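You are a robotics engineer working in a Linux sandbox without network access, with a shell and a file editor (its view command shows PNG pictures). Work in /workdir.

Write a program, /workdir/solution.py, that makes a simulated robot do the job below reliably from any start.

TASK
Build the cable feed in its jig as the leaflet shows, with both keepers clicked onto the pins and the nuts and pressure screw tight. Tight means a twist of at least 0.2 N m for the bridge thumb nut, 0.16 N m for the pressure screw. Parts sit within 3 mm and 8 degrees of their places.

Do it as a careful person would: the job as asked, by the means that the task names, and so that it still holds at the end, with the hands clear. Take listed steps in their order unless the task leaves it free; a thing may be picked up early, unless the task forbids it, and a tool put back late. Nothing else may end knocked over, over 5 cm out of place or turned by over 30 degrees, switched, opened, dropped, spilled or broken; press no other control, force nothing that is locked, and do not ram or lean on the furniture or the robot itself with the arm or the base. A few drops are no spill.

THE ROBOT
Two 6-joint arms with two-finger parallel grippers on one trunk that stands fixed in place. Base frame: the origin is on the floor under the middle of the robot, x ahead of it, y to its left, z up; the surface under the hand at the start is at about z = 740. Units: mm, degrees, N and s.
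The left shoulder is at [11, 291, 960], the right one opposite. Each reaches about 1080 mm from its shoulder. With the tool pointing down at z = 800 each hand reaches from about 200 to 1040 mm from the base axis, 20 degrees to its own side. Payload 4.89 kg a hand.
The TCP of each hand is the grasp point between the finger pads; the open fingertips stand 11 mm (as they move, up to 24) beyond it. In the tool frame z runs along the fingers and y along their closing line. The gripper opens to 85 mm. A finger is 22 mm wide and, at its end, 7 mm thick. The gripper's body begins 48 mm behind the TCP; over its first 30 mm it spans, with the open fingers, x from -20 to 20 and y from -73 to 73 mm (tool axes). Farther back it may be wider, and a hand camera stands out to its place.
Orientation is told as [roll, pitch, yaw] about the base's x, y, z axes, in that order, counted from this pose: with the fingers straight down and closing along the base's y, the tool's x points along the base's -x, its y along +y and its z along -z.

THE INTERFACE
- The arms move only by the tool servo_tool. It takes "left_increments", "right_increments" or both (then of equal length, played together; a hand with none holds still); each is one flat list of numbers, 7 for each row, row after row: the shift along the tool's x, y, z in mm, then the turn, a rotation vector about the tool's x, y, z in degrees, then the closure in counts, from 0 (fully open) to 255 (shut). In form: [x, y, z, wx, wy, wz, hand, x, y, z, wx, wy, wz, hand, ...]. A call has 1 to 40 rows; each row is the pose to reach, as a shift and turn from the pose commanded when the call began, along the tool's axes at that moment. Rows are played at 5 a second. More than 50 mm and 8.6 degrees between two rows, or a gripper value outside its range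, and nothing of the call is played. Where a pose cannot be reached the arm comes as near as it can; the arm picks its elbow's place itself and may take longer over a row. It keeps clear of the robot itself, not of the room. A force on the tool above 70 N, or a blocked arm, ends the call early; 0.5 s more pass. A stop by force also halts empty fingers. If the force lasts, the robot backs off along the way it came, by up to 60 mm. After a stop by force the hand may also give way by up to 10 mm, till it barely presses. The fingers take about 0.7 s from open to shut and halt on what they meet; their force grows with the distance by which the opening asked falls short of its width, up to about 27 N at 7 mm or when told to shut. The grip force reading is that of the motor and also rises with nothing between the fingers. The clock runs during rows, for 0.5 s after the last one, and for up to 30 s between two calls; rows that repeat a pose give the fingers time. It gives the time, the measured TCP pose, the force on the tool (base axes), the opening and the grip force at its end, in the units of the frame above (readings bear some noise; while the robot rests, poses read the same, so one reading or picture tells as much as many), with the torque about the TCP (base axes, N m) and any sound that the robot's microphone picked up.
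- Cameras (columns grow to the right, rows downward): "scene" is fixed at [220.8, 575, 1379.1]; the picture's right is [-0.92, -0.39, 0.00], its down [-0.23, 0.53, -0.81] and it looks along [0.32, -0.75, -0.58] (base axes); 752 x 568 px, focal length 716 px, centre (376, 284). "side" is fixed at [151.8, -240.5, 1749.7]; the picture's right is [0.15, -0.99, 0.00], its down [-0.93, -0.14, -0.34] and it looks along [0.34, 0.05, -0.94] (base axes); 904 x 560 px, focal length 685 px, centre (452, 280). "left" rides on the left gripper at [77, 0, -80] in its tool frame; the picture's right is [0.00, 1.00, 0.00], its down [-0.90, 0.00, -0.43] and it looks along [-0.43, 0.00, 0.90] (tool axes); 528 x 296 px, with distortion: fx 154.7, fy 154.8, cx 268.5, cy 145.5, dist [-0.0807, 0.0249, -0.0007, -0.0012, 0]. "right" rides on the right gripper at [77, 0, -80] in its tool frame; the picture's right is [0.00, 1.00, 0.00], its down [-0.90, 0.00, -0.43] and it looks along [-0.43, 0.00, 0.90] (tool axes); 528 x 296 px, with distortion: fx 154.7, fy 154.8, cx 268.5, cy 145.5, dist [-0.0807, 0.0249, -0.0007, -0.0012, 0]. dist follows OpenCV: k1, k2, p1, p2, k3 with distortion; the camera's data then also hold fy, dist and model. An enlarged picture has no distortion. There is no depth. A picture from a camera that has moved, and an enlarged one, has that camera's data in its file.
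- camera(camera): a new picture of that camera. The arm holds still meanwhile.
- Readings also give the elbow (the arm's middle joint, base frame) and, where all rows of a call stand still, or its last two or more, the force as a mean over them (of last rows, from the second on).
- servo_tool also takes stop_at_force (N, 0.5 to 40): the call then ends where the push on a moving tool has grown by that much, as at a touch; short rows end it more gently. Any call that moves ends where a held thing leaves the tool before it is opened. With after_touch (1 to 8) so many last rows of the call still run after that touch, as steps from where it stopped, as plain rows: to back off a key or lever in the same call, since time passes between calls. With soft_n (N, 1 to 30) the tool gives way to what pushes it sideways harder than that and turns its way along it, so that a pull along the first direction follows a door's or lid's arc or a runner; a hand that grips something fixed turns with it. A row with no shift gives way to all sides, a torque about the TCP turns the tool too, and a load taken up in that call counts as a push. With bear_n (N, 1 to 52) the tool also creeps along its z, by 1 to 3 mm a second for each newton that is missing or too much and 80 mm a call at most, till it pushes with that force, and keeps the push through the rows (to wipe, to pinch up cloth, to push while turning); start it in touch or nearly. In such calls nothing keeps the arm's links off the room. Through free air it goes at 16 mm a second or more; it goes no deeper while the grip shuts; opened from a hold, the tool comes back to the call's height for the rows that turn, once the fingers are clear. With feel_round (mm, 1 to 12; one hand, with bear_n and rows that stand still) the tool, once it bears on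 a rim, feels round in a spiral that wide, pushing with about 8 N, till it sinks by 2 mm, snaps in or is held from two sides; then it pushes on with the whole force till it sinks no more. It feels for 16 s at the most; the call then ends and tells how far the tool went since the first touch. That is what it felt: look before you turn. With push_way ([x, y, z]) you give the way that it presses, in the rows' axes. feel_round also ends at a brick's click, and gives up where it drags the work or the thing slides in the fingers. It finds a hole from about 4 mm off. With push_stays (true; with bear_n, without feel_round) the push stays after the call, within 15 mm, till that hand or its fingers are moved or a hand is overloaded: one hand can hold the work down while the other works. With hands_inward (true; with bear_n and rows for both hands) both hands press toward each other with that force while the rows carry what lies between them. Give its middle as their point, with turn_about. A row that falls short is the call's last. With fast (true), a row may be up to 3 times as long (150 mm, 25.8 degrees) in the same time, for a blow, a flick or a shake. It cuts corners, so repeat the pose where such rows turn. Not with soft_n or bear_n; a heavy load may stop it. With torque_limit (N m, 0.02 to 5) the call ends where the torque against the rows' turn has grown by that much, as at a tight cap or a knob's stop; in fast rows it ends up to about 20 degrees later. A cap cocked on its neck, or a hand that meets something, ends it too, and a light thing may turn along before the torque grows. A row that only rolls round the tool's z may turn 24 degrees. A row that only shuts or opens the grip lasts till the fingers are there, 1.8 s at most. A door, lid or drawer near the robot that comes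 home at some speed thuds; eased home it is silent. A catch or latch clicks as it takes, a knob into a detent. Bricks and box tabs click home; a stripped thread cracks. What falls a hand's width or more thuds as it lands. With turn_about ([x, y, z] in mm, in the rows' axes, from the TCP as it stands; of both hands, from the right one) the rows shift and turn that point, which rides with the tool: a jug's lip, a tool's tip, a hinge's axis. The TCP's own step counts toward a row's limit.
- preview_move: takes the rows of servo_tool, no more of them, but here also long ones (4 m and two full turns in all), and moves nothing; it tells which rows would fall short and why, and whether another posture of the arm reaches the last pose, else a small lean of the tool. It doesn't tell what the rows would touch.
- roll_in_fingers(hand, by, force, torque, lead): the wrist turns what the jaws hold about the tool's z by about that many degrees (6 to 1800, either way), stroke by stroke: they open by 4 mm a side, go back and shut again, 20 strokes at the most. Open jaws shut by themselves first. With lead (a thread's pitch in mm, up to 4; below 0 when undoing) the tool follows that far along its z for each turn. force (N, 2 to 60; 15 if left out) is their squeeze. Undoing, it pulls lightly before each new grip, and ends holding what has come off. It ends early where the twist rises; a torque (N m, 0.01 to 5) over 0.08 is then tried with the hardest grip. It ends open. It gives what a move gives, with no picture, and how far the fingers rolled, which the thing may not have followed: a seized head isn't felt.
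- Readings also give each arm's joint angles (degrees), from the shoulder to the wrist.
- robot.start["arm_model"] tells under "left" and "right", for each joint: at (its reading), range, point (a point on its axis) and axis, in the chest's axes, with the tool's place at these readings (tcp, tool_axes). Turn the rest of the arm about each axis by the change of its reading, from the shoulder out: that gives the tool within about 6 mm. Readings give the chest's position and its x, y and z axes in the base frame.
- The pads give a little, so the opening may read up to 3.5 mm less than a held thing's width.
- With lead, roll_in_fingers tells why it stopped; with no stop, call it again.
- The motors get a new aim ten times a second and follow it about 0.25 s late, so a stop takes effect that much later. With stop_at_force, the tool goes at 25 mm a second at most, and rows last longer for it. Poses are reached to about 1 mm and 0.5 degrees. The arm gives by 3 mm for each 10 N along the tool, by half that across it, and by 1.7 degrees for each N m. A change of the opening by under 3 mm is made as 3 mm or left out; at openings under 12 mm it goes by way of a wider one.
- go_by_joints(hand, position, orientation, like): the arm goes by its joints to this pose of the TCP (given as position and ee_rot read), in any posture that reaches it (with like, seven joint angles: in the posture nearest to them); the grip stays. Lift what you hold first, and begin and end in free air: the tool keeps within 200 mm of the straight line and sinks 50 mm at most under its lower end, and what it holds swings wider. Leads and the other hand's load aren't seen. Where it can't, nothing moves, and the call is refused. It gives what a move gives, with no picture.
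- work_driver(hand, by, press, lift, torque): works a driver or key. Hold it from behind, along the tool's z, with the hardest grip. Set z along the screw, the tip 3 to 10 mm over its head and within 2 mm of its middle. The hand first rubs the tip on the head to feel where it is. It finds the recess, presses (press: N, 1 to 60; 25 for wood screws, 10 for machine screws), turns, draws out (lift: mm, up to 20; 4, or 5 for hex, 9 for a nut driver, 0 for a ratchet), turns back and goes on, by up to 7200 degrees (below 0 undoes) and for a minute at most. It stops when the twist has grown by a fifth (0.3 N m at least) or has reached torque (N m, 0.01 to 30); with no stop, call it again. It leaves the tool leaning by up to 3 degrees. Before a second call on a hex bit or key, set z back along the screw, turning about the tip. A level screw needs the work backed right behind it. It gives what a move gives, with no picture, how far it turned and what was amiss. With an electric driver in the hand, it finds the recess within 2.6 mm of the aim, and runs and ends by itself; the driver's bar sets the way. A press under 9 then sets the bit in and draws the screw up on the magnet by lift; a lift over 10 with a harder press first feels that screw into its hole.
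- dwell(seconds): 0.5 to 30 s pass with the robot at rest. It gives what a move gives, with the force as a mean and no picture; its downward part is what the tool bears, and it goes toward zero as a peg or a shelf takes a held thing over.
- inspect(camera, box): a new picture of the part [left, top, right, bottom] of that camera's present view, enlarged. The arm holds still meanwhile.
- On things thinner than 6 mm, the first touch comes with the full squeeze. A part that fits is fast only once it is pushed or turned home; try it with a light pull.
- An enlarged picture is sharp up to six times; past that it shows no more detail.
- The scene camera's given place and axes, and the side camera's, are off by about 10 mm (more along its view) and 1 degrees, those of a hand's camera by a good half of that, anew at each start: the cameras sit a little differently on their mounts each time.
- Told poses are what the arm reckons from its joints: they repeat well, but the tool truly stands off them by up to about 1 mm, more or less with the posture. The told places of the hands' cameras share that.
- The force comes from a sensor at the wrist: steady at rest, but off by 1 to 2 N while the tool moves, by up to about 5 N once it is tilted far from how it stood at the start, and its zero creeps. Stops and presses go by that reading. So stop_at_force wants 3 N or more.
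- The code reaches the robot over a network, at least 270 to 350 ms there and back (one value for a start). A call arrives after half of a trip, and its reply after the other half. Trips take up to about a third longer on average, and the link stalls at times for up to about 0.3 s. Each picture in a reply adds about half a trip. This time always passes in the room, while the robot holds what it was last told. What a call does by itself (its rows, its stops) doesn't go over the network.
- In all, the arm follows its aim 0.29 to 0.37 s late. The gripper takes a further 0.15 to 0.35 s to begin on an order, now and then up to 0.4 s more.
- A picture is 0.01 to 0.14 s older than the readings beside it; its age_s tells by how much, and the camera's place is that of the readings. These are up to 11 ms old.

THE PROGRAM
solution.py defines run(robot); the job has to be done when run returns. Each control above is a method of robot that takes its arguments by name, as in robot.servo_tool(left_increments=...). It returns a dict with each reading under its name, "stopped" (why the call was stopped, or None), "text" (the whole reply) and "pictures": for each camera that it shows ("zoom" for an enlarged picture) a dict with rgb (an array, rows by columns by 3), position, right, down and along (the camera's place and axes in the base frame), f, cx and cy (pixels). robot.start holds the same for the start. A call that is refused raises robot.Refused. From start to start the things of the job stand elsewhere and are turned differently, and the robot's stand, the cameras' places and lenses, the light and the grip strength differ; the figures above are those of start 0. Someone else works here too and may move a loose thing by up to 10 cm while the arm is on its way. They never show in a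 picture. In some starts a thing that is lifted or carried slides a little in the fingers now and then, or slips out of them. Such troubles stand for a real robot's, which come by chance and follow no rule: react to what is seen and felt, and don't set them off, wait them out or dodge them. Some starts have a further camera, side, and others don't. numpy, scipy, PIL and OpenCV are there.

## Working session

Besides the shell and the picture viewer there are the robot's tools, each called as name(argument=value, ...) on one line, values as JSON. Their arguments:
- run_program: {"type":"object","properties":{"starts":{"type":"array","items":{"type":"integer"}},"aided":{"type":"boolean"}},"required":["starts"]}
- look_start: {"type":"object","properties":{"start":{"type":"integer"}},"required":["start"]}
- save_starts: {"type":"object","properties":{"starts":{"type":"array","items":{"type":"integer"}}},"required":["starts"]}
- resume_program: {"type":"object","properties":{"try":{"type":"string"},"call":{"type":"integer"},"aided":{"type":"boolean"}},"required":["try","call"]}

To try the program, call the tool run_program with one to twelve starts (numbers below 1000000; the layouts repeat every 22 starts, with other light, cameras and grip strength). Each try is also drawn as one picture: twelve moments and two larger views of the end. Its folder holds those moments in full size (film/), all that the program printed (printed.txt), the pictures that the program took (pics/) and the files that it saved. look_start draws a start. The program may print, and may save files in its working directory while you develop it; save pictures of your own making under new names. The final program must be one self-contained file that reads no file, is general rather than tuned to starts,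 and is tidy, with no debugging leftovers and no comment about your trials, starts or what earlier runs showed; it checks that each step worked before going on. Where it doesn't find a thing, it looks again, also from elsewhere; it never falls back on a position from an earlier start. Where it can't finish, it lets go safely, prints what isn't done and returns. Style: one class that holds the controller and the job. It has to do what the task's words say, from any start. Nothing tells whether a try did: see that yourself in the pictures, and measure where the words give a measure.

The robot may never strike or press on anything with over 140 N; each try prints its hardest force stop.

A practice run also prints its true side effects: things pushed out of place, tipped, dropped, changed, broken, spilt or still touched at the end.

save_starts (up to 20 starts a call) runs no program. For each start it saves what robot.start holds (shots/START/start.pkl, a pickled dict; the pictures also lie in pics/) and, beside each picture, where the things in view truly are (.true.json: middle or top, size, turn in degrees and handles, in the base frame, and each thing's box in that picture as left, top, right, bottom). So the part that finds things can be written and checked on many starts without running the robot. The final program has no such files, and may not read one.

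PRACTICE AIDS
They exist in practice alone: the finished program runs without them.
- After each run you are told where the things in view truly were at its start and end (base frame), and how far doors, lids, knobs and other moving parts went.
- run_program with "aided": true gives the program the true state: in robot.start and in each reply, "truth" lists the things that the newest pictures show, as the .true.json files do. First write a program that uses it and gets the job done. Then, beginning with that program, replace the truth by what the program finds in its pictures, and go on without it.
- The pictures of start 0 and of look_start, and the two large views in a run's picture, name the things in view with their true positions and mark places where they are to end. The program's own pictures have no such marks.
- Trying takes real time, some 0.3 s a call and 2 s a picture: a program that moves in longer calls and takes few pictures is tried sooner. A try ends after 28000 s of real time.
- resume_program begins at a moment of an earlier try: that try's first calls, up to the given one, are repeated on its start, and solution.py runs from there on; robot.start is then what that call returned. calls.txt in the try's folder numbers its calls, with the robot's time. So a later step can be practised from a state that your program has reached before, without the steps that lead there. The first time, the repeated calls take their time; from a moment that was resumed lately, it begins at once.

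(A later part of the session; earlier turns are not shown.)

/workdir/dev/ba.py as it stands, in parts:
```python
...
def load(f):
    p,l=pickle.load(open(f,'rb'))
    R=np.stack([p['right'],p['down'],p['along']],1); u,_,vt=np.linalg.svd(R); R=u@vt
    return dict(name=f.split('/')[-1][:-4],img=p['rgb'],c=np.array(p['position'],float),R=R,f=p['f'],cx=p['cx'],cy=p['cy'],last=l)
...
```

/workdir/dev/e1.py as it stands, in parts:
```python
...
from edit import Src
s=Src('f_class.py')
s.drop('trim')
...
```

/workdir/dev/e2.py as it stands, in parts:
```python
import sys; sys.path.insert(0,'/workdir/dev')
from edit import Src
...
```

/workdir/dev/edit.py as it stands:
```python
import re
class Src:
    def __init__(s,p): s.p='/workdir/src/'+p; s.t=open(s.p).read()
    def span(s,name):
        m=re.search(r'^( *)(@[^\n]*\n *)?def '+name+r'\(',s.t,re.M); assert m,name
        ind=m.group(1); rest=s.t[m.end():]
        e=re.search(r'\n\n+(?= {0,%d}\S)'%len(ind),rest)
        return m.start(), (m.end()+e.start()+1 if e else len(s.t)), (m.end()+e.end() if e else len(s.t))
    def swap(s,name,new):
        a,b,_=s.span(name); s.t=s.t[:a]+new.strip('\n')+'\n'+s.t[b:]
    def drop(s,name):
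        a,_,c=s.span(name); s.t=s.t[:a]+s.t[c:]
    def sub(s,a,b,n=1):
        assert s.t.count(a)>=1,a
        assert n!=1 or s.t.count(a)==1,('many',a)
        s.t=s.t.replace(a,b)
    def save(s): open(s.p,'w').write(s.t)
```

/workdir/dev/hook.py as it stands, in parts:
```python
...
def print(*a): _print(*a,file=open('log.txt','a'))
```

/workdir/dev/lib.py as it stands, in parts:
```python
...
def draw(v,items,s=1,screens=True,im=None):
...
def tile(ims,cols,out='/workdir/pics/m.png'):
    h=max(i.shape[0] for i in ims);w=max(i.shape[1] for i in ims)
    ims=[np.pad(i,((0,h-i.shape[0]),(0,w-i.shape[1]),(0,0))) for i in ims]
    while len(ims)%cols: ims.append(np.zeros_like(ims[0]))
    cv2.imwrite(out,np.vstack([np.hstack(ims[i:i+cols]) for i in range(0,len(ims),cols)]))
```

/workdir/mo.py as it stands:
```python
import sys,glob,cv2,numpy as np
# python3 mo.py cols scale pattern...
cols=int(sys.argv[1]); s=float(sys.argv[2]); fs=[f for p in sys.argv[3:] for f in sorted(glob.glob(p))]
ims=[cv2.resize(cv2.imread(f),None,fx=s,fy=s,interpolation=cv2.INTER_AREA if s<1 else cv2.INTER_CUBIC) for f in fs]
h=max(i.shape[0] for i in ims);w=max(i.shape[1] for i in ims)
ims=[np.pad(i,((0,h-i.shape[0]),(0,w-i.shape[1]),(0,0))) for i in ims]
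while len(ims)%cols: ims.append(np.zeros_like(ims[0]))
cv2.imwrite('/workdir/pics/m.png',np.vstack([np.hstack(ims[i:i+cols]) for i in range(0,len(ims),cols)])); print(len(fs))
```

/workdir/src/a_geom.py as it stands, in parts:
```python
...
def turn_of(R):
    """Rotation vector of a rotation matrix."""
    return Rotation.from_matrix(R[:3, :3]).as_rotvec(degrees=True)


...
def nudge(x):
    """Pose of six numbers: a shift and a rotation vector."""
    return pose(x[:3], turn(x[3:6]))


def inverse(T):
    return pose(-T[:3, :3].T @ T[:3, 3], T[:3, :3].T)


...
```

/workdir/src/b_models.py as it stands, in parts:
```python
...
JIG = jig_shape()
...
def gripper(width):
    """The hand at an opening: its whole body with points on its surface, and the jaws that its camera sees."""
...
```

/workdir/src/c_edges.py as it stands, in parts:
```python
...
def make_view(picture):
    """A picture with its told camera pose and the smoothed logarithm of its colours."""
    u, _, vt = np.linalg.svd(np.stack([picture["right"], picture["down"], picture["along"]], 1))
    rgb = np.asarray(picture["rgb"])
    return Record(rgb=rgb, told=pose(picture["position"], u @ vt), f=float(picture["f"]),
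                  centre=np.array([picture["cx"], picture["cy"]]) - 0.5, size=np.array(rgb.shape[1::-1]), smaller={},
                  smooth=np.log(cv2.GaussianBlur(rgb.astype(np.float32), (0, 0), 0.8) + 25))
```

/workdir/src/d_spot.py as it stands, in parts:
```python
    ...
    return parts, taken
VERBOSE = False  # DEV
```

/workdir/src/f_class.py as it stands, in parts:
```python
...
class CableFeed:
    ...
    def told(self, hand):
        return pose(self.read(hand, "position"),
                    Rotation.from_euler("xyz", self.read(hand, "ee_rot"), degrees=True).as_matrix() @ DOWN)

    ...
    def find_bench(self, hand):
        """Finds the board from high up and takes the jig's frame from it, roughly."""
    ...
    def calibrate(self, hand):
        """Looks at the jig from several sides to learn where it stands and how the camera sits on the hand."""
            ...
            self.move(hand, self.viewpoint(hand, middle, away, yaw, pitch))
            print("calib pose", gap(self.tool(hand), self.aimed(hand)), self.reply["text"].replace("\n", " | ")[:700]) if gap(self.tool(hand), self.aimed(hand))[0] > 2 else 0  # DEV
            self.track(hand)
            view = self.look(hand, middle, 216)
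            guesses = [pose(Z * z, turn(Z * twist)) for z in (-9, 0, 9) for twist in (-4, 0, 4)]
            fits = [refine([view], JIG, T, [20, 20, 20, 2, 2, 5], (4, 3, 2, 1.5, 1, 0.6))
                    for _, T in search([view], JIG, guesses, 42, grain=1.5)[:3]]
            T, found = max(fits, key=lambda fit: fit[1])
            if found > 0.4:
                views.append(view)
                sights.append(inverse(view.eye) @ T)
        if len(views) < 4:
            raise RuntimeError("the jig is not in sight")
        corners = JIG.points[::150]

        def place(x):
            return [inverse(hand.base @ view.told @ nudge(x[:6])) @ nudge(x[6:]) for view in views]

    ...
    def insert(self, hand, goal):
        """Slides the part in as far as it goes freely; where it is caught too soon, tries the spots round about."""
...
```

```bash
cd /workdir/runs/017_start27; ls s*_02_* | head -30 | tr '\n' ' '; python3 ../../mo.py 3 1.0 's04[0-9]_02*' 's05[0-9]_02*' 's06[0-5]_02*'; grep "calib" ../017_start41/log.txt | cut -c1-1000; grep -h "^calib [lr]" ../017_*/log.txt
```

```text
s046_02_grasp_7.jpg s047_02_sight_jig_8.jpg s048_02_sight_jig_9.jpg s049_02_sight_load_0.jpg s050_02_sight_load_1.jpg s051_02_check_seat_2.jpg s052_02_check_seat_3.jpg s053_02_check_seat_4.jpg s054_02_check_seat_5.jpg s065_02_grasp_6.jpg s066_02_sight_jig_7.jpg s067_02_sight_jig_8.jpg s068_02_sight_load_9.jpg s069_02_sight_load_0.jpg s070_02_sight_jig_1.jpg s071_02_sight_jig_2.jpg s072_02_sight_load_3.jpg s073_02_sight_load_4.jpg 10
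calib left 7 [-10.01  -0.14  -5.32  -0.14   0.07   0.85] 0.79 jig at [609.64  43.51 757.29] [ 0.05 -0.07 -0.13]
calib pose (3.400584387749841, 1.4035667075180949) clock: 53.8 | left_position: [510.8, 473.5, 1068.3] | left_ee_rot: [-0.2, 0.0, -0.3] | left_wrist_force: [0.4, 0.4, 0.0] | left_torque: [-0.05, 0.06, -0.01] | left_width: 85.3 | left_grip_force: 0.0 | left_joint angles: [-24.0, -7.0, 0.0, 107.5, 100.4, 89.9, -24.3] | left_elbow: [16.1, 393.2, 1382.0] | right_position: [685.3, 70.9, 910.8] | right_ee_rot: [0.0, 28.6, 0.1] | right_wrist_force: [-1.6, -0.1, 0.2] | right_torque: [0.05, -0.23, -0.05] | right_width: 85.3 | right_grip_force: 0.0 | right_joint angles: [24.9, 72.7, 0.0, 5.3, 51.7, 78.5, 22.0] | right_elbow: [425.2, -242.9, 1085.9] | right hand out of reach, approached as far as the arm can: row 6 (row 6: the arm is stretched; short b
calib pose (11.092757311457866, 13.825530432695771) clock: 71.1 | left_position: [510.5, 473.5, 1068.5] | left_ee_rot: [-0.2, 0.0, -0.3] | left_wrist_force: [0.2, 0.7, -0.3] | left_torque: [-0.13, -0.01, -0.03] | left_width: 85.3 | left_grip_force: 0.0 | left_joint angles: [-24.0, -7.0, 0.0, 107.5, 100.3, 89.9, -24.3] | left_elbow: [16.1, 393.2, 1382.0] | right_position: [644.1, 123.7, 921.5] | right_ee_rot: [-5.7, 21.6, 35.4] | right_wrist_force: [-1.1, 0.0, 1.3] | right_torque: [0.06, -0.17, 0.03] | right_width: 85.3 | right_grip_force: 0.0 | right_joint angles: [35.1, 72.3, 0.0, 4.1, 54.8, 95.8, -0.3] | right_elbow: [387.0, -182.0, 1088.9] | right hand out of reach, approached as far as the arm can: row 20 (row 20: joint 3 at its end (1 is
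calib right 7 [ 1.95  6.38 26.12  0.49 -0.95  2.17] 0.57 jig at [608.51  44.37 754.28] [ 0.29  0.1  -2.25]
calib left 7 [-1.28  3.77  6.65 -0.17  0.01  0.16] 0.77 jig at [609.54  43.47 757.18] [-0.1  -0.01  0.12]
calib right 7 [-1.41 -6.13 -3.15  0.07  0.42  0.26] 0.78 jig at [610.09  44.65 757.56] [-0.07 -0.01  0.06]
calib left 7 [ 0.64  0.36  1.67 -0.52 -0.09 -0.04] 0.82 jig at [510.11 -54.04 756.13] [ 0.08 -0.02 -0.07]
calib right 7 [-0.24 -4.24  8.81  0.23  0.26  0.34] 0.77 jig at [509.07 -55.27 756.01] [-0.04  0.09  0.01]
calib left 7 [ 0.23  2.13 -4.54 -0.09  0.05  0.3 ] 0.77 jig at [659.59  45.54 757.21] [-0.01 -0.1   0.01]
calib right 7 [-2.77 -5.03 -2.36  0.28  0.01 -0.49] 0.83 jig at [660.43  44.42 757.17] [-0.03 -0.06  0.4 ]
calib left 7 [-5.97  0.6  -1.8   0.03  0.17 -0.41] 0.83 jig at [460.5  -55.02 757.  ] [ 0.06  0.01 -0.2 ]
calib right 7 [-4.4   4.27 -2.01 -0.45 -0.41  0.31] 0.82 jig at [459.77 -55.33 756.86] [-0.01 -0.02 -0.28]
calib left 7 [-3.63 -4.67  3.81  0.01  0.54  0.39] 0.76 jig at [510.32 -55.12 756.87] [ 0.1  -0.03 -0.06]
calib right 7 [ 2.15 -6.74  2.34 -0.19  0.2   0.42] 0.75 jig at [510.47 -55.37 757.59] [ 0.01 -0.07 -0.24]
calib left 7 [-4.54 -0.85  5.71  0.12 -0.48  0.21] 0.83 jig at [ 509.   -105.12  756.81] [ 0.02 -0.   -0.12]
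calib right 7 [-0.96  6.88  5.16  0.25  0.4   0.14] 0.84 jig at [ 510.62 -105.25  756.99] [-0.   -0.06 -0.16]
calib left 7 [ 0.23 -1.05  1.    0.37 -0.06  0.24] 0.78 jig at [659.29  -4.06 757.71] [ 0.07 -0.03  0.04]
calib right 7 [-2.19  2.12 -1.49 -0.32 -0.36  0.09] 0.77 jig at [660.22  -4.37 757.08] [ 0.1  -0.04  0.09]
calib left 7 [-0.58 -4.52  4.   -0.09  0.62 -0.46] 0.82 jig at [659.    45.92 757.47] [ 0.08 -0.01 -0.05]
calib right 7 [ 4.58 -4.25 -8.06 -0.22 -0.04  0.69] 0.82 jig at [659.91  45.05 757.84] [ 0.05 -0.05 -0.06]
calib left 7 [ 0.73  3.61  4.31  0.53  0.33 -0.17] 0.79 jig at [ 460.04 -105.64  756.94] [0.13 0.02 0.04]
calib right 7 [ 5.11 -1.09 -2.21 -0.17 -0.07 -0.04] 0.82 jig at [ 459.62 -104.55  757.66] [ 0.09 -0.05 -0.23]
calib left 7 [-0.04 -0.23 10.84  0.05 -0.42 -0.54] 0.85 jig at [460.45  -5.51 757.41] [ 0.04 -0.03 -0.02]
calib right 7 [ 2.78 -3.59 -6.59  0.15 -0.05 -0.45] 0.81 jig at [460.13  -5.02 757.43] [-0.06 -0.04 -0.01]
calib left 7 [-10.01  -0.14  -5.32  -0.14   0.07   0.85] 0.79 jig at [609.64  43.51 757.29] [ 0.05 -0.07 -0.13]
calib right 7 [ 1.95  6.38 26.12  0.49 -0.95  2.17] 0.57 jig at [608.51  44.37 754.28] [ 0.29  0.1  -2.25]
calib left 7 [-2.12  0.62 -7.33  0.23 -0.26  0.22] 0.81 jig at [559.91  -4.06 757.95] [ 0.06 -0.07 -0.03]
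calib right 7 [ 2.92  3.37  5.9  -0.11 -0.25  0.73] 0.84 jig at [560.24  -5.21 757.4 ] [ 0.01 -0.02 -0.01]
```

View /workdir/pics/m.png

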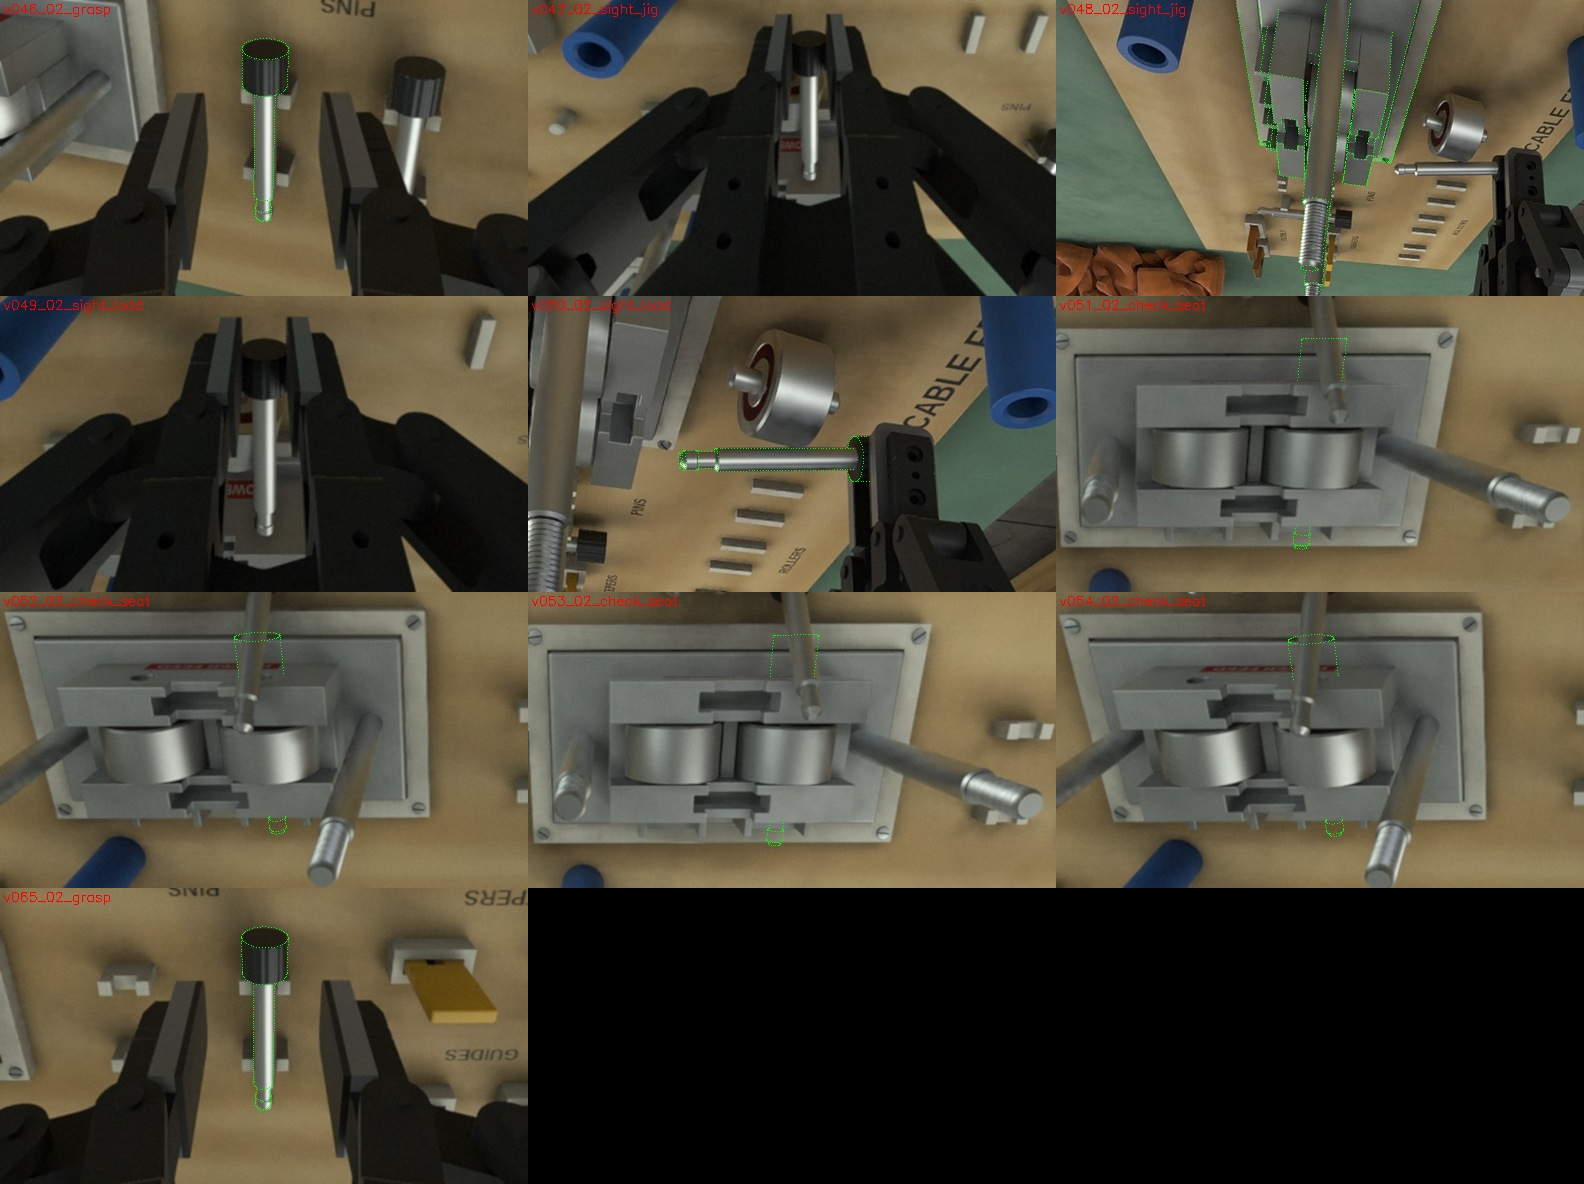

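```bash
cd /workdir; awk '/=== step 2/{f=1} f' runs/017_start27/log.txt | grep -v "^twin\|   fits\|^watch\|jig seen" | tail -n +71 | sed -E 's/\| left_ee_rot/| ee/; s/right_position.*right_elbow: \[[^]]*\]//' | cut -c1-620 | head -22
```

```text
pushed 18 [-25.07  -0.2    2.17]
Trouble: the axle pin sticks.
  call 253 left {} at [-55.64 435.16 110.45] off aim [ 21.87   6.35 112.67] F [ 4.9 -1.8  0. ] w 15.5 | stopped in row 12 (left hand): the arm was blocked; the commanded pose is now the measured
glide missed [-55.64 435.16 110.45] [-77.51 428.8   -2.22] clock: 596.1 | left_position: [603.7, 480.7, 867.5] | ee: [-107.1, -12.8, -75.5] | left_wrist_force: [4.9, -1.8, 0.0] | left_torque: [0.02, -0.34, -0.41] | left_width: 15.5 | left_grip_force: 44.7 | left_joint angles: [-17.6, 83.9, 0.0, 23.0, 0.0, 96.7, -101.4] | left_elbow: [465.0, 541.0, 1004.9] |  | left joints allow a turn about the tool's z of: [70.0, -270.0] | the left wrist leant on 
Trouble: the left hand was held up.
  call 254 left {} at [-76.68 428.85 146.48] off aim [  0.83   0.05 148.71] F [ 3.5 -2.9  6.9] w 15.5 | stopped in row 22 (left hand): the arm was blocked (hand on something outside); the comman
glide missed [-76.68 428.85 146.48] [-77.51 428.8   -2.22] clock: 601.9 | left_position: [582.6, 474.4, 903.5] | ee: [-118.2, -12.9, -73.2] | left_wrist_force: [3.5, -2.9, 6.9] | left_torque: [0.02, -0.88, -0.46] | left_width: 15.5 | left_grip_force: 44.8 | left_joint angles: [-17.6, 79.4, 0.0, 34.6, -3.7, 96.7, -101.1] | left_elbow: [460.0, 539.2, 1038.1] |  | left joints allow a turn about the tool's z of: [70.0, -270.0] | the left wrist leant on
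Trouble: the left hand was held up.
  call 255 left {} at [-73.29 429.55 140.58] off aim [  4.22   0.75 142.8 ] F [ 4.5 -2.6 -0.7] w 15.5 | stopped in row 21 (left hand): the arm was blocked (hand on something outside); the comman
glide missed [-73.29 429.55 140.58] [-77.51 428.8   -2.22] clock: 607.4 | left_position: [586.0, 475.1, 897.6] | ee: [-116.7, -12.9, -73.5] | left_wrist_force: [4.5, -2.6, -0.7] | left_torque: [-0.06, -0.33, -0.46] | left_width: 15.5 | left_grip_force: 45.1 | left_joint angles: [-17.6, 79.9, 0.0, 33.3, -3.1, 96.7, -101.1] | left_elbow: [460.8, 540.0, 1034.9] |  | left joints allow a turn about the tool's z of: [70.0, -270.0] | the left wrist leant 
Trouble: the left hand was held up.
Traceback (most recent call last):
  File "solution.py", line 1826, in run
    j.step(kind,seat)
    ~~~~~~^^^^^^^^^^^
  File "solution.py", line 1725, in step
    raise RuntimeError(f"the {kind.name} could not be fitted")
RuntimeError: the axle pin could not be fitted

  call 256 left {} at [-76.88 429.35 142.88] off aim [  0.62   0.55 145.11] F [ 4.5 -3.  -0.6] w 15.5 | stopped in row 20 (left hand): the arm was blocked (hand on something outside); the comman
glide missed [-76.88 429.35 142.88] [-77.51 428.8   -2.22] clock: 613.2 | left_position: [582.4, 474.9, 899.9] | ee: [-117.3, -12.8, -73.4] | left_wrist_force: [4.5, -3.0, -0.6] | left_torque: [-0.09, -0.35, -0.49] | left_width: 15.5 | left_grip_force: 45.2 | left_joint angles: [-17.6, 79.0, 0.0, 35.2, -2.6, 96.7, -100.9] | left_elbow: [460.0, 539.9, 1041.2] |  | left joints allow a turn about the tool's z of: [70.0, -270.0] | the left wrist leant on
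Trouble: the left hand was held up.
```

View /workdir/runs/017_start27/film.png

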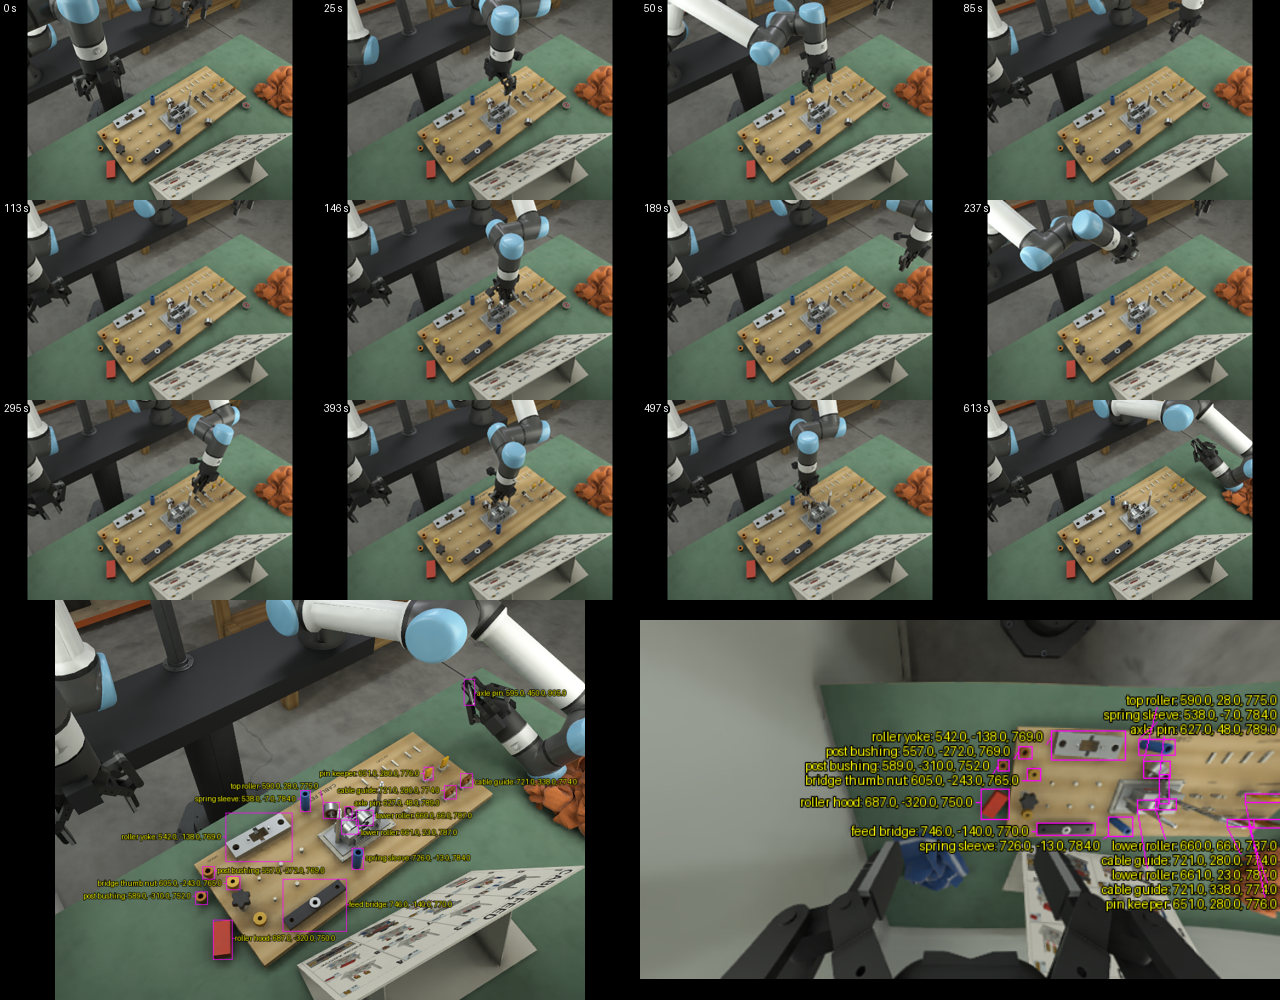

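```bash
cd /workdir; export OMP_NUM_THREADS=1 OPENBLAS_NUM_THREADS=1; ls runs/017_start41/pics | head -44 | tr '\n' ' '; cat src/c_edges.py | sed -n 60,210p; grep -n "def find_board" -A32 src/d_search.py
```

```text
000_left.json 000_left.png 000_right.json 000_right.png 000_scene.json 000_scene.png 000_side.json 000_side.png 004_zoom.json 004_zoom.png 006_zoom.json 006_zoom.png 009_zoom.json 009_zoom.png 011_zoom.json 011_zoom.png 014_zoom.json 014_zoom.png 017_zoom.json 017_zoom.png 020_zoom.json 020_zoom.png 023_zoom.json 023_zoom.png 027_zoom.json 027_zoom.png 029_zoom.json 029_zoom.png 032_zoom.json 032_zoom.png 034_zoom.json 034_zoom.png 037_zoom.json 037_zoom.png 040_zoom.json 040_zoom.png 043_zoom.json 043_zoom.png 045_zoom.json 045_zoom.png 050_zoom.json 050_zoom.png 053_zoom.json 053_zoom.png def fit_edges(views, body, place, start, slack, spreads, screens=None):
    """Finds the numbers x for which place(x)[i] lays the body's edges on those in views[i].

    Slack holds the numbers' likely distances from zero; spreads (mm) are the widths of successive searches.
    Gives x, the share of the edges that was found, and the uncertainty of x.
    """
    x, slack = np.array(start, float), np.asarray(slack, float)
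    found, normal = 0.0, np.diag(slack ** -2.0)
    for spread in spreads:
        poses = place(x)
        moved = [place(x + 1e-3 * step) for step in np.eye(len(x))]
        slopes, misses, worths, scales, shown = [], [], [], [], []
        for i, view in enumerate(views):
            points, pixels, normals, length = seen_edges(view, body, poses[i], screens[i] if screens else ())
            if len(points) < 5:
                continue
            grain = np.median(carry(poses[i], points)[:, 2]) / view.f
            width = max(spread / grain, 1.2)
            offsets, worth = nearest_edges(view, pixels, normals, width)
            others = np.array([m[i] for m in moved])
            ahead = points @ others[:, :3, :3].transpose(0, 2, 1) + others[:, None, :3, 3]
            slopes.append(((project(view, ahead) - pixels) * normals).sum(2).T * 1e3 * grain)
            misses.append(offsets * grain)
            worths.append(worth * length)
            scales.append(np.full(len(points), 0.5 * width * grain))
            shown.append(length)
        if not slopes:
            return x, 0.0, slack
        J, miss, worth, scale = map(np.concatenate, (slopes, misses, worths, scales))
        step = np.zeros(len(x))
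        for _ in range(5):
            weight = worth / (1 + ((miss - J @ step) / scale) ** 2) / (3 * scale) ** 2 * min(body.step, 3) / 3
            normal = J.T @ (weight[:, None] * J) + np.diag(slack ** -2.0)
            step = np.linalg.solve(normal, J.T @ (weight * miss) - x / slack ** 2)
        x = x + step
        found = worth.sum() / np.concatenate(shown).sum()
    return x, float(found), np.sqrt(np.diag(np.linalg.inv(normal)))


EDGE_SLOPE = 0.02
FINE = (1.2, 0.8, 0.5, 0.35)


def make_view(picture):
    """A picture with its told camera pose and the smoothed logarithm of its colours."""
    u, _, vt = np.linalg.svd(np.stack([picture["right"], picture["down"], picture["along"]], 1))
    rgb = np.asarray(picture["rgb"])
    return Record(rgb=rgb, told=pose(picture["position"], u @ vt), f=float(picture["f"]),
                  centre=np.array([picture["cx"], picture["cy"]]) - 0.5, size=np.array(rgb.shape[1::-1]), smaller={},
                  smooth=np.log(cv2.GaussianBlur(rgb.astype(np.float32), (0, 0), 0.8) + 25))
121:def find_board(view):
122-    """The pose of the jig's frame, from the wooden board that stands out warm against the mat; None if it does not show."""
123-    cell, (x0, x1, y0, y1) = 4.0, BOARD
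124-    below = view.eye[:3, 3] + view.eye[:3, 2] * (BOARD_HEIGHT - view.eye[2, 3]) / view.eye[2, 2]
125-    xs, ys = np.arange(-400, 401, cell), np.arange(-600, 601, cell)
126-    inner = np.ones((int((x1 - x0) / cell), int((y1 - y0) / cell)), np.float32)
127-    rim = 1 - np.pad(inner, 6)
128-    kernel = np.pad(inner, 6) / inner.sum() - rim / rim.sum()
129-    best = None
130-    for yaw in range(-24, 25, 3):
131-        frame = pose(below, turn(Z * yaw))
132-        pixels, shown = from_above(Record(**{**vars(view), "eye": inverse(frame) @ view.eye}), xs, ys, 0)
133-        colours = sample(chroma(view.rgb), pixels)
134-        warmth = colours[..., 0] - 0.5 * colours[..., 1]
135-        warmth = np.where(shown & (warmth < 0.6), np.clip(warmth, -0.15, 0.3), 0).astype(np.float32)
136-        scores = cv2.filter2D(warmth, -1, kernel, borderType=cv2.BORDER_CONSTANT)
137-        i, j = np.unravel_index(scores.argmax(), scores.shape)
138-        if best is None or scores[i, j] > best.score:
139-            within = (np.abs(xs - xs[i]) < 110)[:, None] & (np.abs(ys - ys[j]) < 300) & shown
140-            best = Record(score=scores[i, j], wood=np.median(colours[within], 0),
141-                          pose=frame @ pose((xs[i] - (x0 + x1) / 2, ys[j] - (y0 + y1) / 2, 0)))
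142-    return best if best.score > 0.12 else None
```

```bash
cd /workdir; export OMP_NUM_THREADS=1 OPENBLAS_NUM_THREADS=1; cat > dev/t_calib.py <<'E'
from lib import *
def pic(f):
    d=json.load(open(f)); d['rgb']=cv2.imread(f[:-4]+'png')[:,:,::-1].copy(); return d
MOUNT=nudge([76.3,0,-80.4,-19.9,-20,88.4])
class Off(CableFeed):
    def __init__(s,files): s.files=iter(files); s.views=[]; s.reply={'text':''}
    def move(s,*a,**k): return True
    def track(s,*a): pass
    def tool(s,h): return np.eye(4)
    def aimed(s,h): return np.eye(4)
    def look(s,hand,point,span):
        v=make_view(pic(next(s.files))); v.eye,v.wood,v.point=hand.base@v.told@hand.lens,hand.wood,np.array(point,float)
        v.hand=gripper(85).jaws,hand.base@v.told@inverse(MOUNT); s.views.append(v); return v
if __name__=='__main__':
  for d in sys.argv[2:]:
    F=sorted(glob.glob(d+'/pics/*_zoom.json'))
    for k in map(int,sys.argv[1]):
        j=Off(F[8*k:8*k+8]); h=Record(name='lr'[k],side=1-2*k,base=np.eye(4),lens=np.eye(4),wood=None,mount=MOUNT)
        j.find_bench(h); b0=h.base; print(d,'board',inverse(h.base)[:3,3],turn_of(inverse(h.base)))
        j.calibrate(h)
        ims=[]
        for v in j.views[1:]:
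            v.eye=h.base@v.told@h.lens; v.hand=(v.hand[0],h.base@v.told@inverse(MOUNT)); ims.append(draw(v,[(JIG,np.eye(4))]))
        tile(ims,3)
E
sed -i 's/            if found > 0.4:\n                views.append(view)/XX/' src/f_class.py; python3 - <<'E'
import sys; sys.path.insert(0,'/workdir/dev')
from edit import Src
s=Src('f_class.py')
s.sub('''            if found > 0.4:
                views.append(view)''','''            print("   view", [(round(f, 2), P[:3, 3].round(1), turn_of(P).round(1)) for P, f in fits]) if VERBOSE else 0  # DEV
            if found > 0.4:
                views.append(view)''')
s.save()
E
sed -i 's/^VERBOSE = False/VERBOSE = True/' src/d_spot.py; python3 dev/t_calib.py 1 runs/017_start41; sed -i 's/^VERBOSE = True/VERBOSE = False/' src/d_spot.py
```

```text
runs/017_start41 board [599.62  71.52 757.  ] [0. 0. 0.]
   view [(0.8, array([ -0.5, -25.9,  20.4]), array([-0.2, -0.1,  0.1])), (0.63, array([ -0.6, -26.5,  19. ]), array([-0. ,  0.1,  0.1])), (0.8, array([ -0.5, -25.9,  20.4]), array([-0.2, -0.1,  0.1]))]
   view [(0.48, array([ -5.4, -31.5,   3.9]), array([1.3, 1.5, 0.3])), (0.47, array([ -4.5, -31.1,   3.3]), array([-0.1,  1.6,  1. ])), (0.49, array([ -3.5, -30.9,   4.6]), array([0.2, 0.4, 1.9]))]
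   view [(0.43, array([  6.5, -31.9,  11.4]), array([ 1.4, -1.1,  0.3])), (0.39, array([ -4.1, -38. ,  -3.6]), array([-0.1,  1.5,  0.1])), (0.39, array([  5.3, -32.2,  11.8]), array([ 1.4, -0.2,  2. ]))]
   view [(0.45, array([ 14.7, -26.7,  -4.8]), array([-0.1, -2.1, -0.1])), (0.51, array([ 14.6, -32.5,  -3.9]), array([ 2.1, -2.5,  0.4])), (0.49, array([ 15.1, -30.8,  -6.3]), array([ 1.2, -2.9,  0.2]))]
   view [(0.79, array([  9.7, -12.2,  17.9]), array([-0.1,  0.3,  0. ])), (0.79, array([  9.7, -12.2,  17.9]), array([-0.1,  0.3,  0. ])), (0.79, array([  9.7, -12.2,  17.9]), array([-0.1,  0.3,  0. ]))]
   view [(0.79, array([  3.7, -27.8,  21.9]), array([-0.1, -0.2,  0.1])), (0.45, array([  7.6, -38.4,   1.1]), array([-1.8, -2. , -0.1])), (0.45, array([  7.9, -34.9,  -2.5]), array([-0.1, -1.9,  0.2]))]
   view [(0.8, array([ -2.4, -14.4,  16. ]), array([-0.4,  0.1, -0.1])), (0.8, array([ -2.4, -14.4,  16. ]), array([-0.4,  0.1, -0.1])), (0.49, array([ -1. , -20.9,   6.3]), array([0.7, 1.6, 0.3]))]
calib r 7 [ 1.95  6.38 26.12  0.49 -0.95  2.17] 0.57 jig at [608.51  44.37 754.28] [ 0.29  0.1  -2.25]
```

View /workdir/pics/m.png

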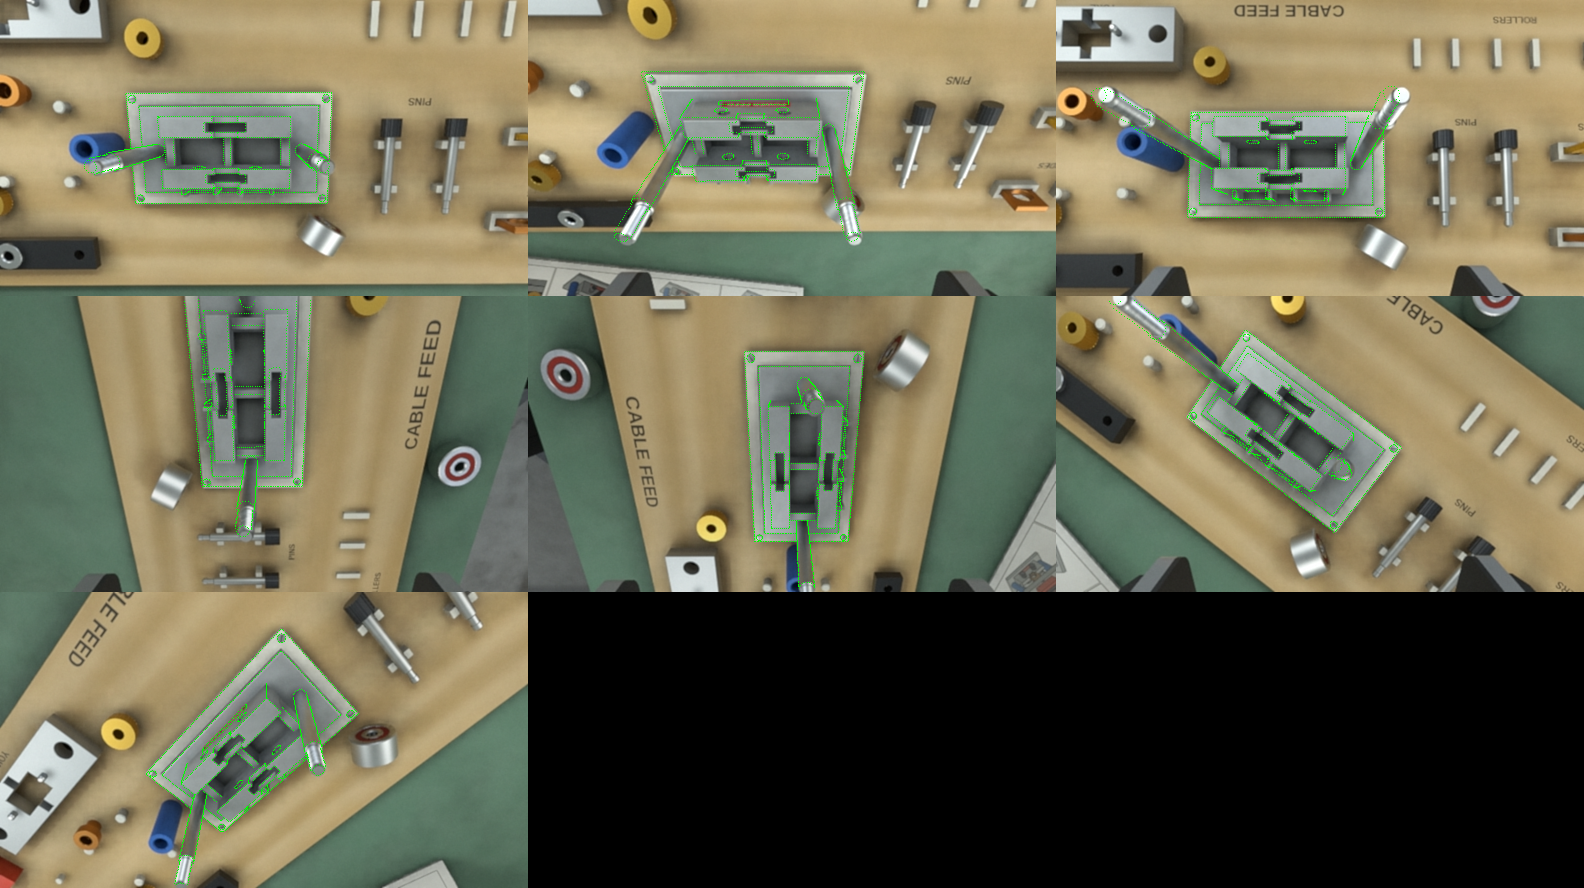

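```bash
cd /workdir; cat > dev/sl.sh <<'E'
#!/bin/bash
# sl.sh RUN step [maxinsert] [width]
awk -v s="=== step $2 " 'index($0,"=== ")==1{f=index($0,s)==1} f' runs/$1/log.txt | grep -v "^twin\|   fits\|^watch\|^  call\|^preview" | awk -v m=${3:-4} '/^insert/{n++; last=$0; if(n>m)next} !/^insert/{if(n>m)print "   ... "n" "last; n=0} 1' | cut -c1-${4:-170}
E
chmod +x dev/sl.sh; dev/sl.sh 017_start33 8; dev/sl.sh 017_start33 9 2;  dev/sl.sh 017_start40 8 2; dev/sl.sh 017_start42 9 2
```

```text
=== step 8 cable guide call 293 clock 645.0 real 1597
examine cable guide -> cable guide [ 59.88 235.27  17.  ] [0. 0. 1.] 0.99 0.77
plan left fit 1.5 19.7 [ 59.88 235.27  49.14   0.     0.     0.   -90.  ]
last look 1.05 0.86 [-0.51 -0.25  0.  ] [-0.   -0.02  0.21]
clasp cable guide 5.7 6.1
jig seen left 0.83 [-0.01 -0.18  0.08] [-0.    0.    0.05]
jig seen right 0.79 [ 0.84 -0.14 -0.01] [-0.01  0.1   0.21]
in hand 0.85 [ 0.3  -1.1  -0.37] [-0.35 -0.56  0.17]
insert [0. 0. 0.] [-0.18  0.16 14.55] [-0.18 -0.05 -0.19]
insert [0.72 0.16 0.  ] [ 1.52 -0.13 14.75] [0.22 0.25 0.41]
insert [-1.08  0.16  0.  ] [-1.28  0.16 14.55] [ 0.12 -0.45 -0.09]
insert [0.27 0.94 0.  ] [-0.58  0.76 14.55] [-0.18 -0.05 -0.09]
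   ... 16 insert [ 1.59 -0.15  0.  ] [ 1.42 -0.13 14.65] [ 0.42 -0.15 -0.09]
Trouble: the cable guide does not go in.
jig seen left 0.82 [0.24 0.11 0.01] [-0.01 -0.01  0.07]
jig seen right 0.79 [ 0.41 -0.15  0.03] [-0.01  0.1   0.23]
in hand 0.83 [ 0.57 -0.1  -0.04] [ 0.3  -0.32 -0.09]
insert [0. 0. 0.] [-0.01  0.28 14.66] [-0.23  0.26 -0.13]
insert [0.89 0.28 0.  ] [ 0.49  0.28 14.76] [ 0.17 -0.24  0.37]
insert [-0.91  0.28  0.  ] [-0.91  0.48 14.66] [ 0.17 -0.24 -0.13]
insert [0.44 1.06 0.  ] [ 0.39  0.38 14.66] [-0.03  0.16 -0.03]
   ... 16 insert [ 1.77 -0.03  0.  ] [ 1.89  0.19 14.46] [-0.03  0.26 -0.23]
Trouble: the cable guide does not go in.
set down [-65. 390. -17.] [-63.78 388.65  31.42   0.87   0.05   0.   -89.92] [0. 0. 1.] [-0.36 -0.06  0.74]
examine cable guide -> cable guide [ 59.87 293.    17.  ] [0. 0. 1.] 0.91 0.77
plan left fit 1.5 19.7 [ 59.87 293.    49.14   0.     0.     0.   -90.  ]
last look 1.06 0.89 [-0.78  0.09  0.01] [ 0.    0.   -0.01]
clasp cable guide 5.7 6.1
jig seen left 0.84 [-0.1  -0.06  0.04] [ 0.   -0.01  0.04]
jig seen right 0.79 [ 0.72 -0.08  0.01] [-0.01  0.1   0.23]
in hand 0.83 [ 0.8  -1.16 -0.28] [-0.41 -0.63  0.14]
insert [0. 0. 0.] [-0.57  0.18 14.61] [-0.05 -0.2  -0.26]
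insert [0.33 0.18 0.  ] [ 1.03 -0.12  8.01] [0.35 0.1  0.25]
seated cable guide 0.8 0.7 [ 0.86 -0.32 -1.06] [-0.16  0.42 -0.08]
seated cable guide 0.81 0.7 [ 0.93 -0.37 -1.16] [-0.33  0.31 -0.12]
=== step 9 cable guide call 420 clock 899.3 real 1848
examine cable guide -> cable guide [-64.72 389.56  -0.3 ] [-0. -0.  1.] 0.83 0.85
plan left fit 1.5 19.7 [-64.72 389.56  31.84   0.     0.     0.    89.98]
last look 0.94 0.95 [ 0.23  0.36 -0.  ] [0.03 0.02 0.36]
clasp cable guide 5.7 6.1
jig seen left 0.8 [ 0.87 -0.06 -0.03] [0.01 0.05 0.  ]
jig seen right 0.85 [ 0.79 -0.16  0.2 ] [0.04 0.04 0.13]
in hand 0.78 [ 0.56  0.42 -0.65] [ 0.21  0.39 -0.36]
insert [0. 0. 0.] [ 0.43 -0.15 14.42] [-0.12 -0.06  0.18]
insert [ 1.33 -0.15  0.  ] [ 1.03  0.65 14.62] [ 0.28  0.24 -0.32]
   ... 16 insert [ 2.21 -0.47  0.  ] [ 2.83 -0.45 14.62] [-0.02 -0.26 -0.32]
Trouble: the cable guide does not go in.
jig seen left 0.77 [ 0.8  -0.14 -0.06] [ 0.01  0.05 -0.03]
jig seen right 0.85 [ 0.54 -0.05  0.18] [0.04 0.04 0.15]
in hand 0.8 [-0.01  0.16 -0.06] [-0.14 -0.18 -0.18]
insert [0. 0. 0.] [-0.09 -0.07 14.71] [-0.14  0.19 -0.1 ]
insert [ 0.81 -0.07  0.  ] [ 0.71  0.73 14.31] [ 0.26 -0.22 -0.11]
   ... 16 insert [ 1.68 -0.38  0.  ] [ 1.51 -0.46 14.71] [-0.34  0.09  0.3 ]
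Trouble: the cable guide does not go in.
set down [-65. 390. -17.] [-64.38 390.42  31.12   0.21   0.06   0.    89.46] [0. 0. 1.] [0.13 0.07 0.64]
examine cable guide -> cable guide [-64.89 390.23  -0.3 ] [-0. -0.  1.] 0.85 0.87
plan left fit 1.5 19.7 [-64.89 390.23  31.84   0.     0.     0.    89.01]
last look 0.98 0.92 [-0.12  0.23 -0.  ] [0.03 0.17 0.63]
clasp cable guide 5.7 6.1
jig seen left 0.78 [ 1.04 -0.19 -0.04] [0.01 0.05 0.02]
jig seen right 0.85 [ 0.65 -0.27  0.18] [0.06 0.04 0.13]
in hand 0.78 [ 0.4   0.42 -0.65] [ 0.16  0.31 -0.41]
insert [0. 0. 0.] [-0.13 -0.22  7.92] [-0.23 -0.01  0.21]
seated cable guide 0.8 0.74 [ 0.71 -0.24 -0.28] [ 0.25  0.01 -0.5 ]
seated cable guide 0.81 0.76 [ 0.78 -0.27 -0.32] [ 0.15 -0.25 -0.56]
=== step 8 cable guide call 336 clock 799.0 real 1718
examine cable guide -> cable guide [ 60.07 235.01  17.  ] [0. 0. 1.] 0.95 0.78
plan left fit 1.5 19.7 [ 60.07 235.01  49.14   0.     0.     0.   -90.  ]
last look 0.98 0.83 [0.05 0.17 0.  ] [ 0.01 -0.03  0.03]
clasp cable guide 5.7 6.1
jig seen left 0.85 [ 0.07 -0.24 -0.01] [0.03 0.02 0.01]
jig seen right 0.82 [ 0.1  -0.67 -0.04] [-0.01  0.04 -0.03]
in hand 0.86 [-0.57 -0.21 -0.34] [ 0.58 -0.57  0.05]
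insert [0. 0. 0.] [ 0.01  0.1  14.09] [-0.04 -0.01  0.05]
insert [0.91 0.1  0.  ] [ 1.42  0.2  14.89] [-0.04 -0.01  0.05]
   ... 16 insert [ 1.79 -0.22  0.  ] [ 1.82 -0.5  14.69] [-0.14 -0.11  0.15]
Trouble: the cable guide does not go in.
jig seen left 0.85 [ 0.31 -0.16 -0.  ] [0.02 0.02 0.05]
jig seen right 0.82 [ 0.24 -0.88 -0.08] [-0.01  0.04 -0.01]
in hand 0.84 [0.12 0.37 0.29] [-0.01 -0.18  0.11]
insert [0. 0. 0.] [ 0.05  0.03 14.1 ] [ 0.28 -0.21  0.1 ]
insert [0.95 0.03 0.  ] [ 1.35  0.13 14.6 ] [-0.22  0.09  0.11]
   ... 16 insert [ 1.82 -0.29  0.  ] [ 1.75 -0.87 14.6 ] [-0.12  0.19  0.11]
Trouble: the cable guide does not go in.
set down [-65. 390. -17.] [-65.48 390.02  31.79   0.76  -0.57   0.   -89.84] [0. 0. 1.] [0.42 0.28 0.54]
examine cable guide -> cable guide [ 60.05 293.31  17.  ] [0. 0. 1.] 0.95 0.79
plan left fit 1.5 19.7 [ 60.05 293.31  49.14   0.     0.     0.   -90.  ]
last look 1.0 0.86 [-0.11 -0.17  0.  ] [-0.   -0.02 -0.03]
clasp cable guide 5.7 6.1
jig seen left 0.85 [ 0.5  -0.03 -0.02] [0.02 0.01 0.04]
jig seen right 0.82 [ 0.26 -0.65 -0.02] [-0.01  0.05 -0.02]
in hand 0.86 [ 0.15  0.54 -0.22] [ 0.15 -0.86  0.09]
insert [0. 0. 0.] [-0.3   0.46 14.99] [-0.23 -0.03 -0.12]
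insert [0.6  0.46 0.  ] [ 0.6  -0.14 14.59] [ 0.47  0.07 -0.11]
   ... 7 insert [ 0.15 -0.32  0.  ] [ 0.2  -0.45  7.39] [ 0.17 -0.23 -0.12]
seated cable guide 0.82 0.73 [ 0.65 -0.1  -0.93] [-0.2   0.16  0.18]
seated cable guide 0.84 0.74 [ 0.72 -0.14 -0.98] [-0.32 -0.09  0.05]
=== step 9 cable guide call 358 clock 776.3 real 1715
examine cable guide -> cable guide [ 59.88 293.2   17.  ] [0. 0. 1.] 0.98 0.79
plan left fit 1.5 19.7 [ 59.88 293.2   49.14   0.     0.     0.   -90.  ]
last look 1.08 0.84 [-0.03 -0.07  0.  ] [ 0.01  0.03 -0.17]
clasp cable guide 5.7 6.0
jig seen left 0.0 [0. 0. 0.] [0. 0. 0.]
jig seen right 0.81 [0.18 0.16 0.14] [-0.    0.07  0.12]
in hand 0.8 [-0.3  -0.48  0.73] [ 0.1  -0.64  0.16]
insert [0. 0. 0.] [-0.61  0.32 14.5 ] [0.   0.07 0.07]
insert [0.29 0.32 0.  ] [ 0.59  0.42 14.4 ] [0.   0.07 0.07]
   ... 16 insert [1.16 0.01 0.  ] [ 1.79  0.42 14.3 ] [-0.2  -0.03 -0.33]
Trouble: the cable guide does not go in.
jig seen left 0.0 [0. 0. 0.] [0. 0. 0.]
jig seen right 0.78 [ 0.27 -0.1   0.11] [0.01 0.07 0.16]
in hand 0.78 [ 0.35 -0.56 -0.09] [0.32 0.05 0.16]
insert [0. 0. 0.] [ 0.2  -0.27  7.59] [-0.24 -0.11  0.01]
seated cable guide 0.8 0.77 [ 0.67 -0.34 -1.14] [-0.07  0.31 -0.44]
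seated cable guide 0.81 0.77 [ 0.7  -0.37 -1.16] [-0.17  0.2  -0.46]
```

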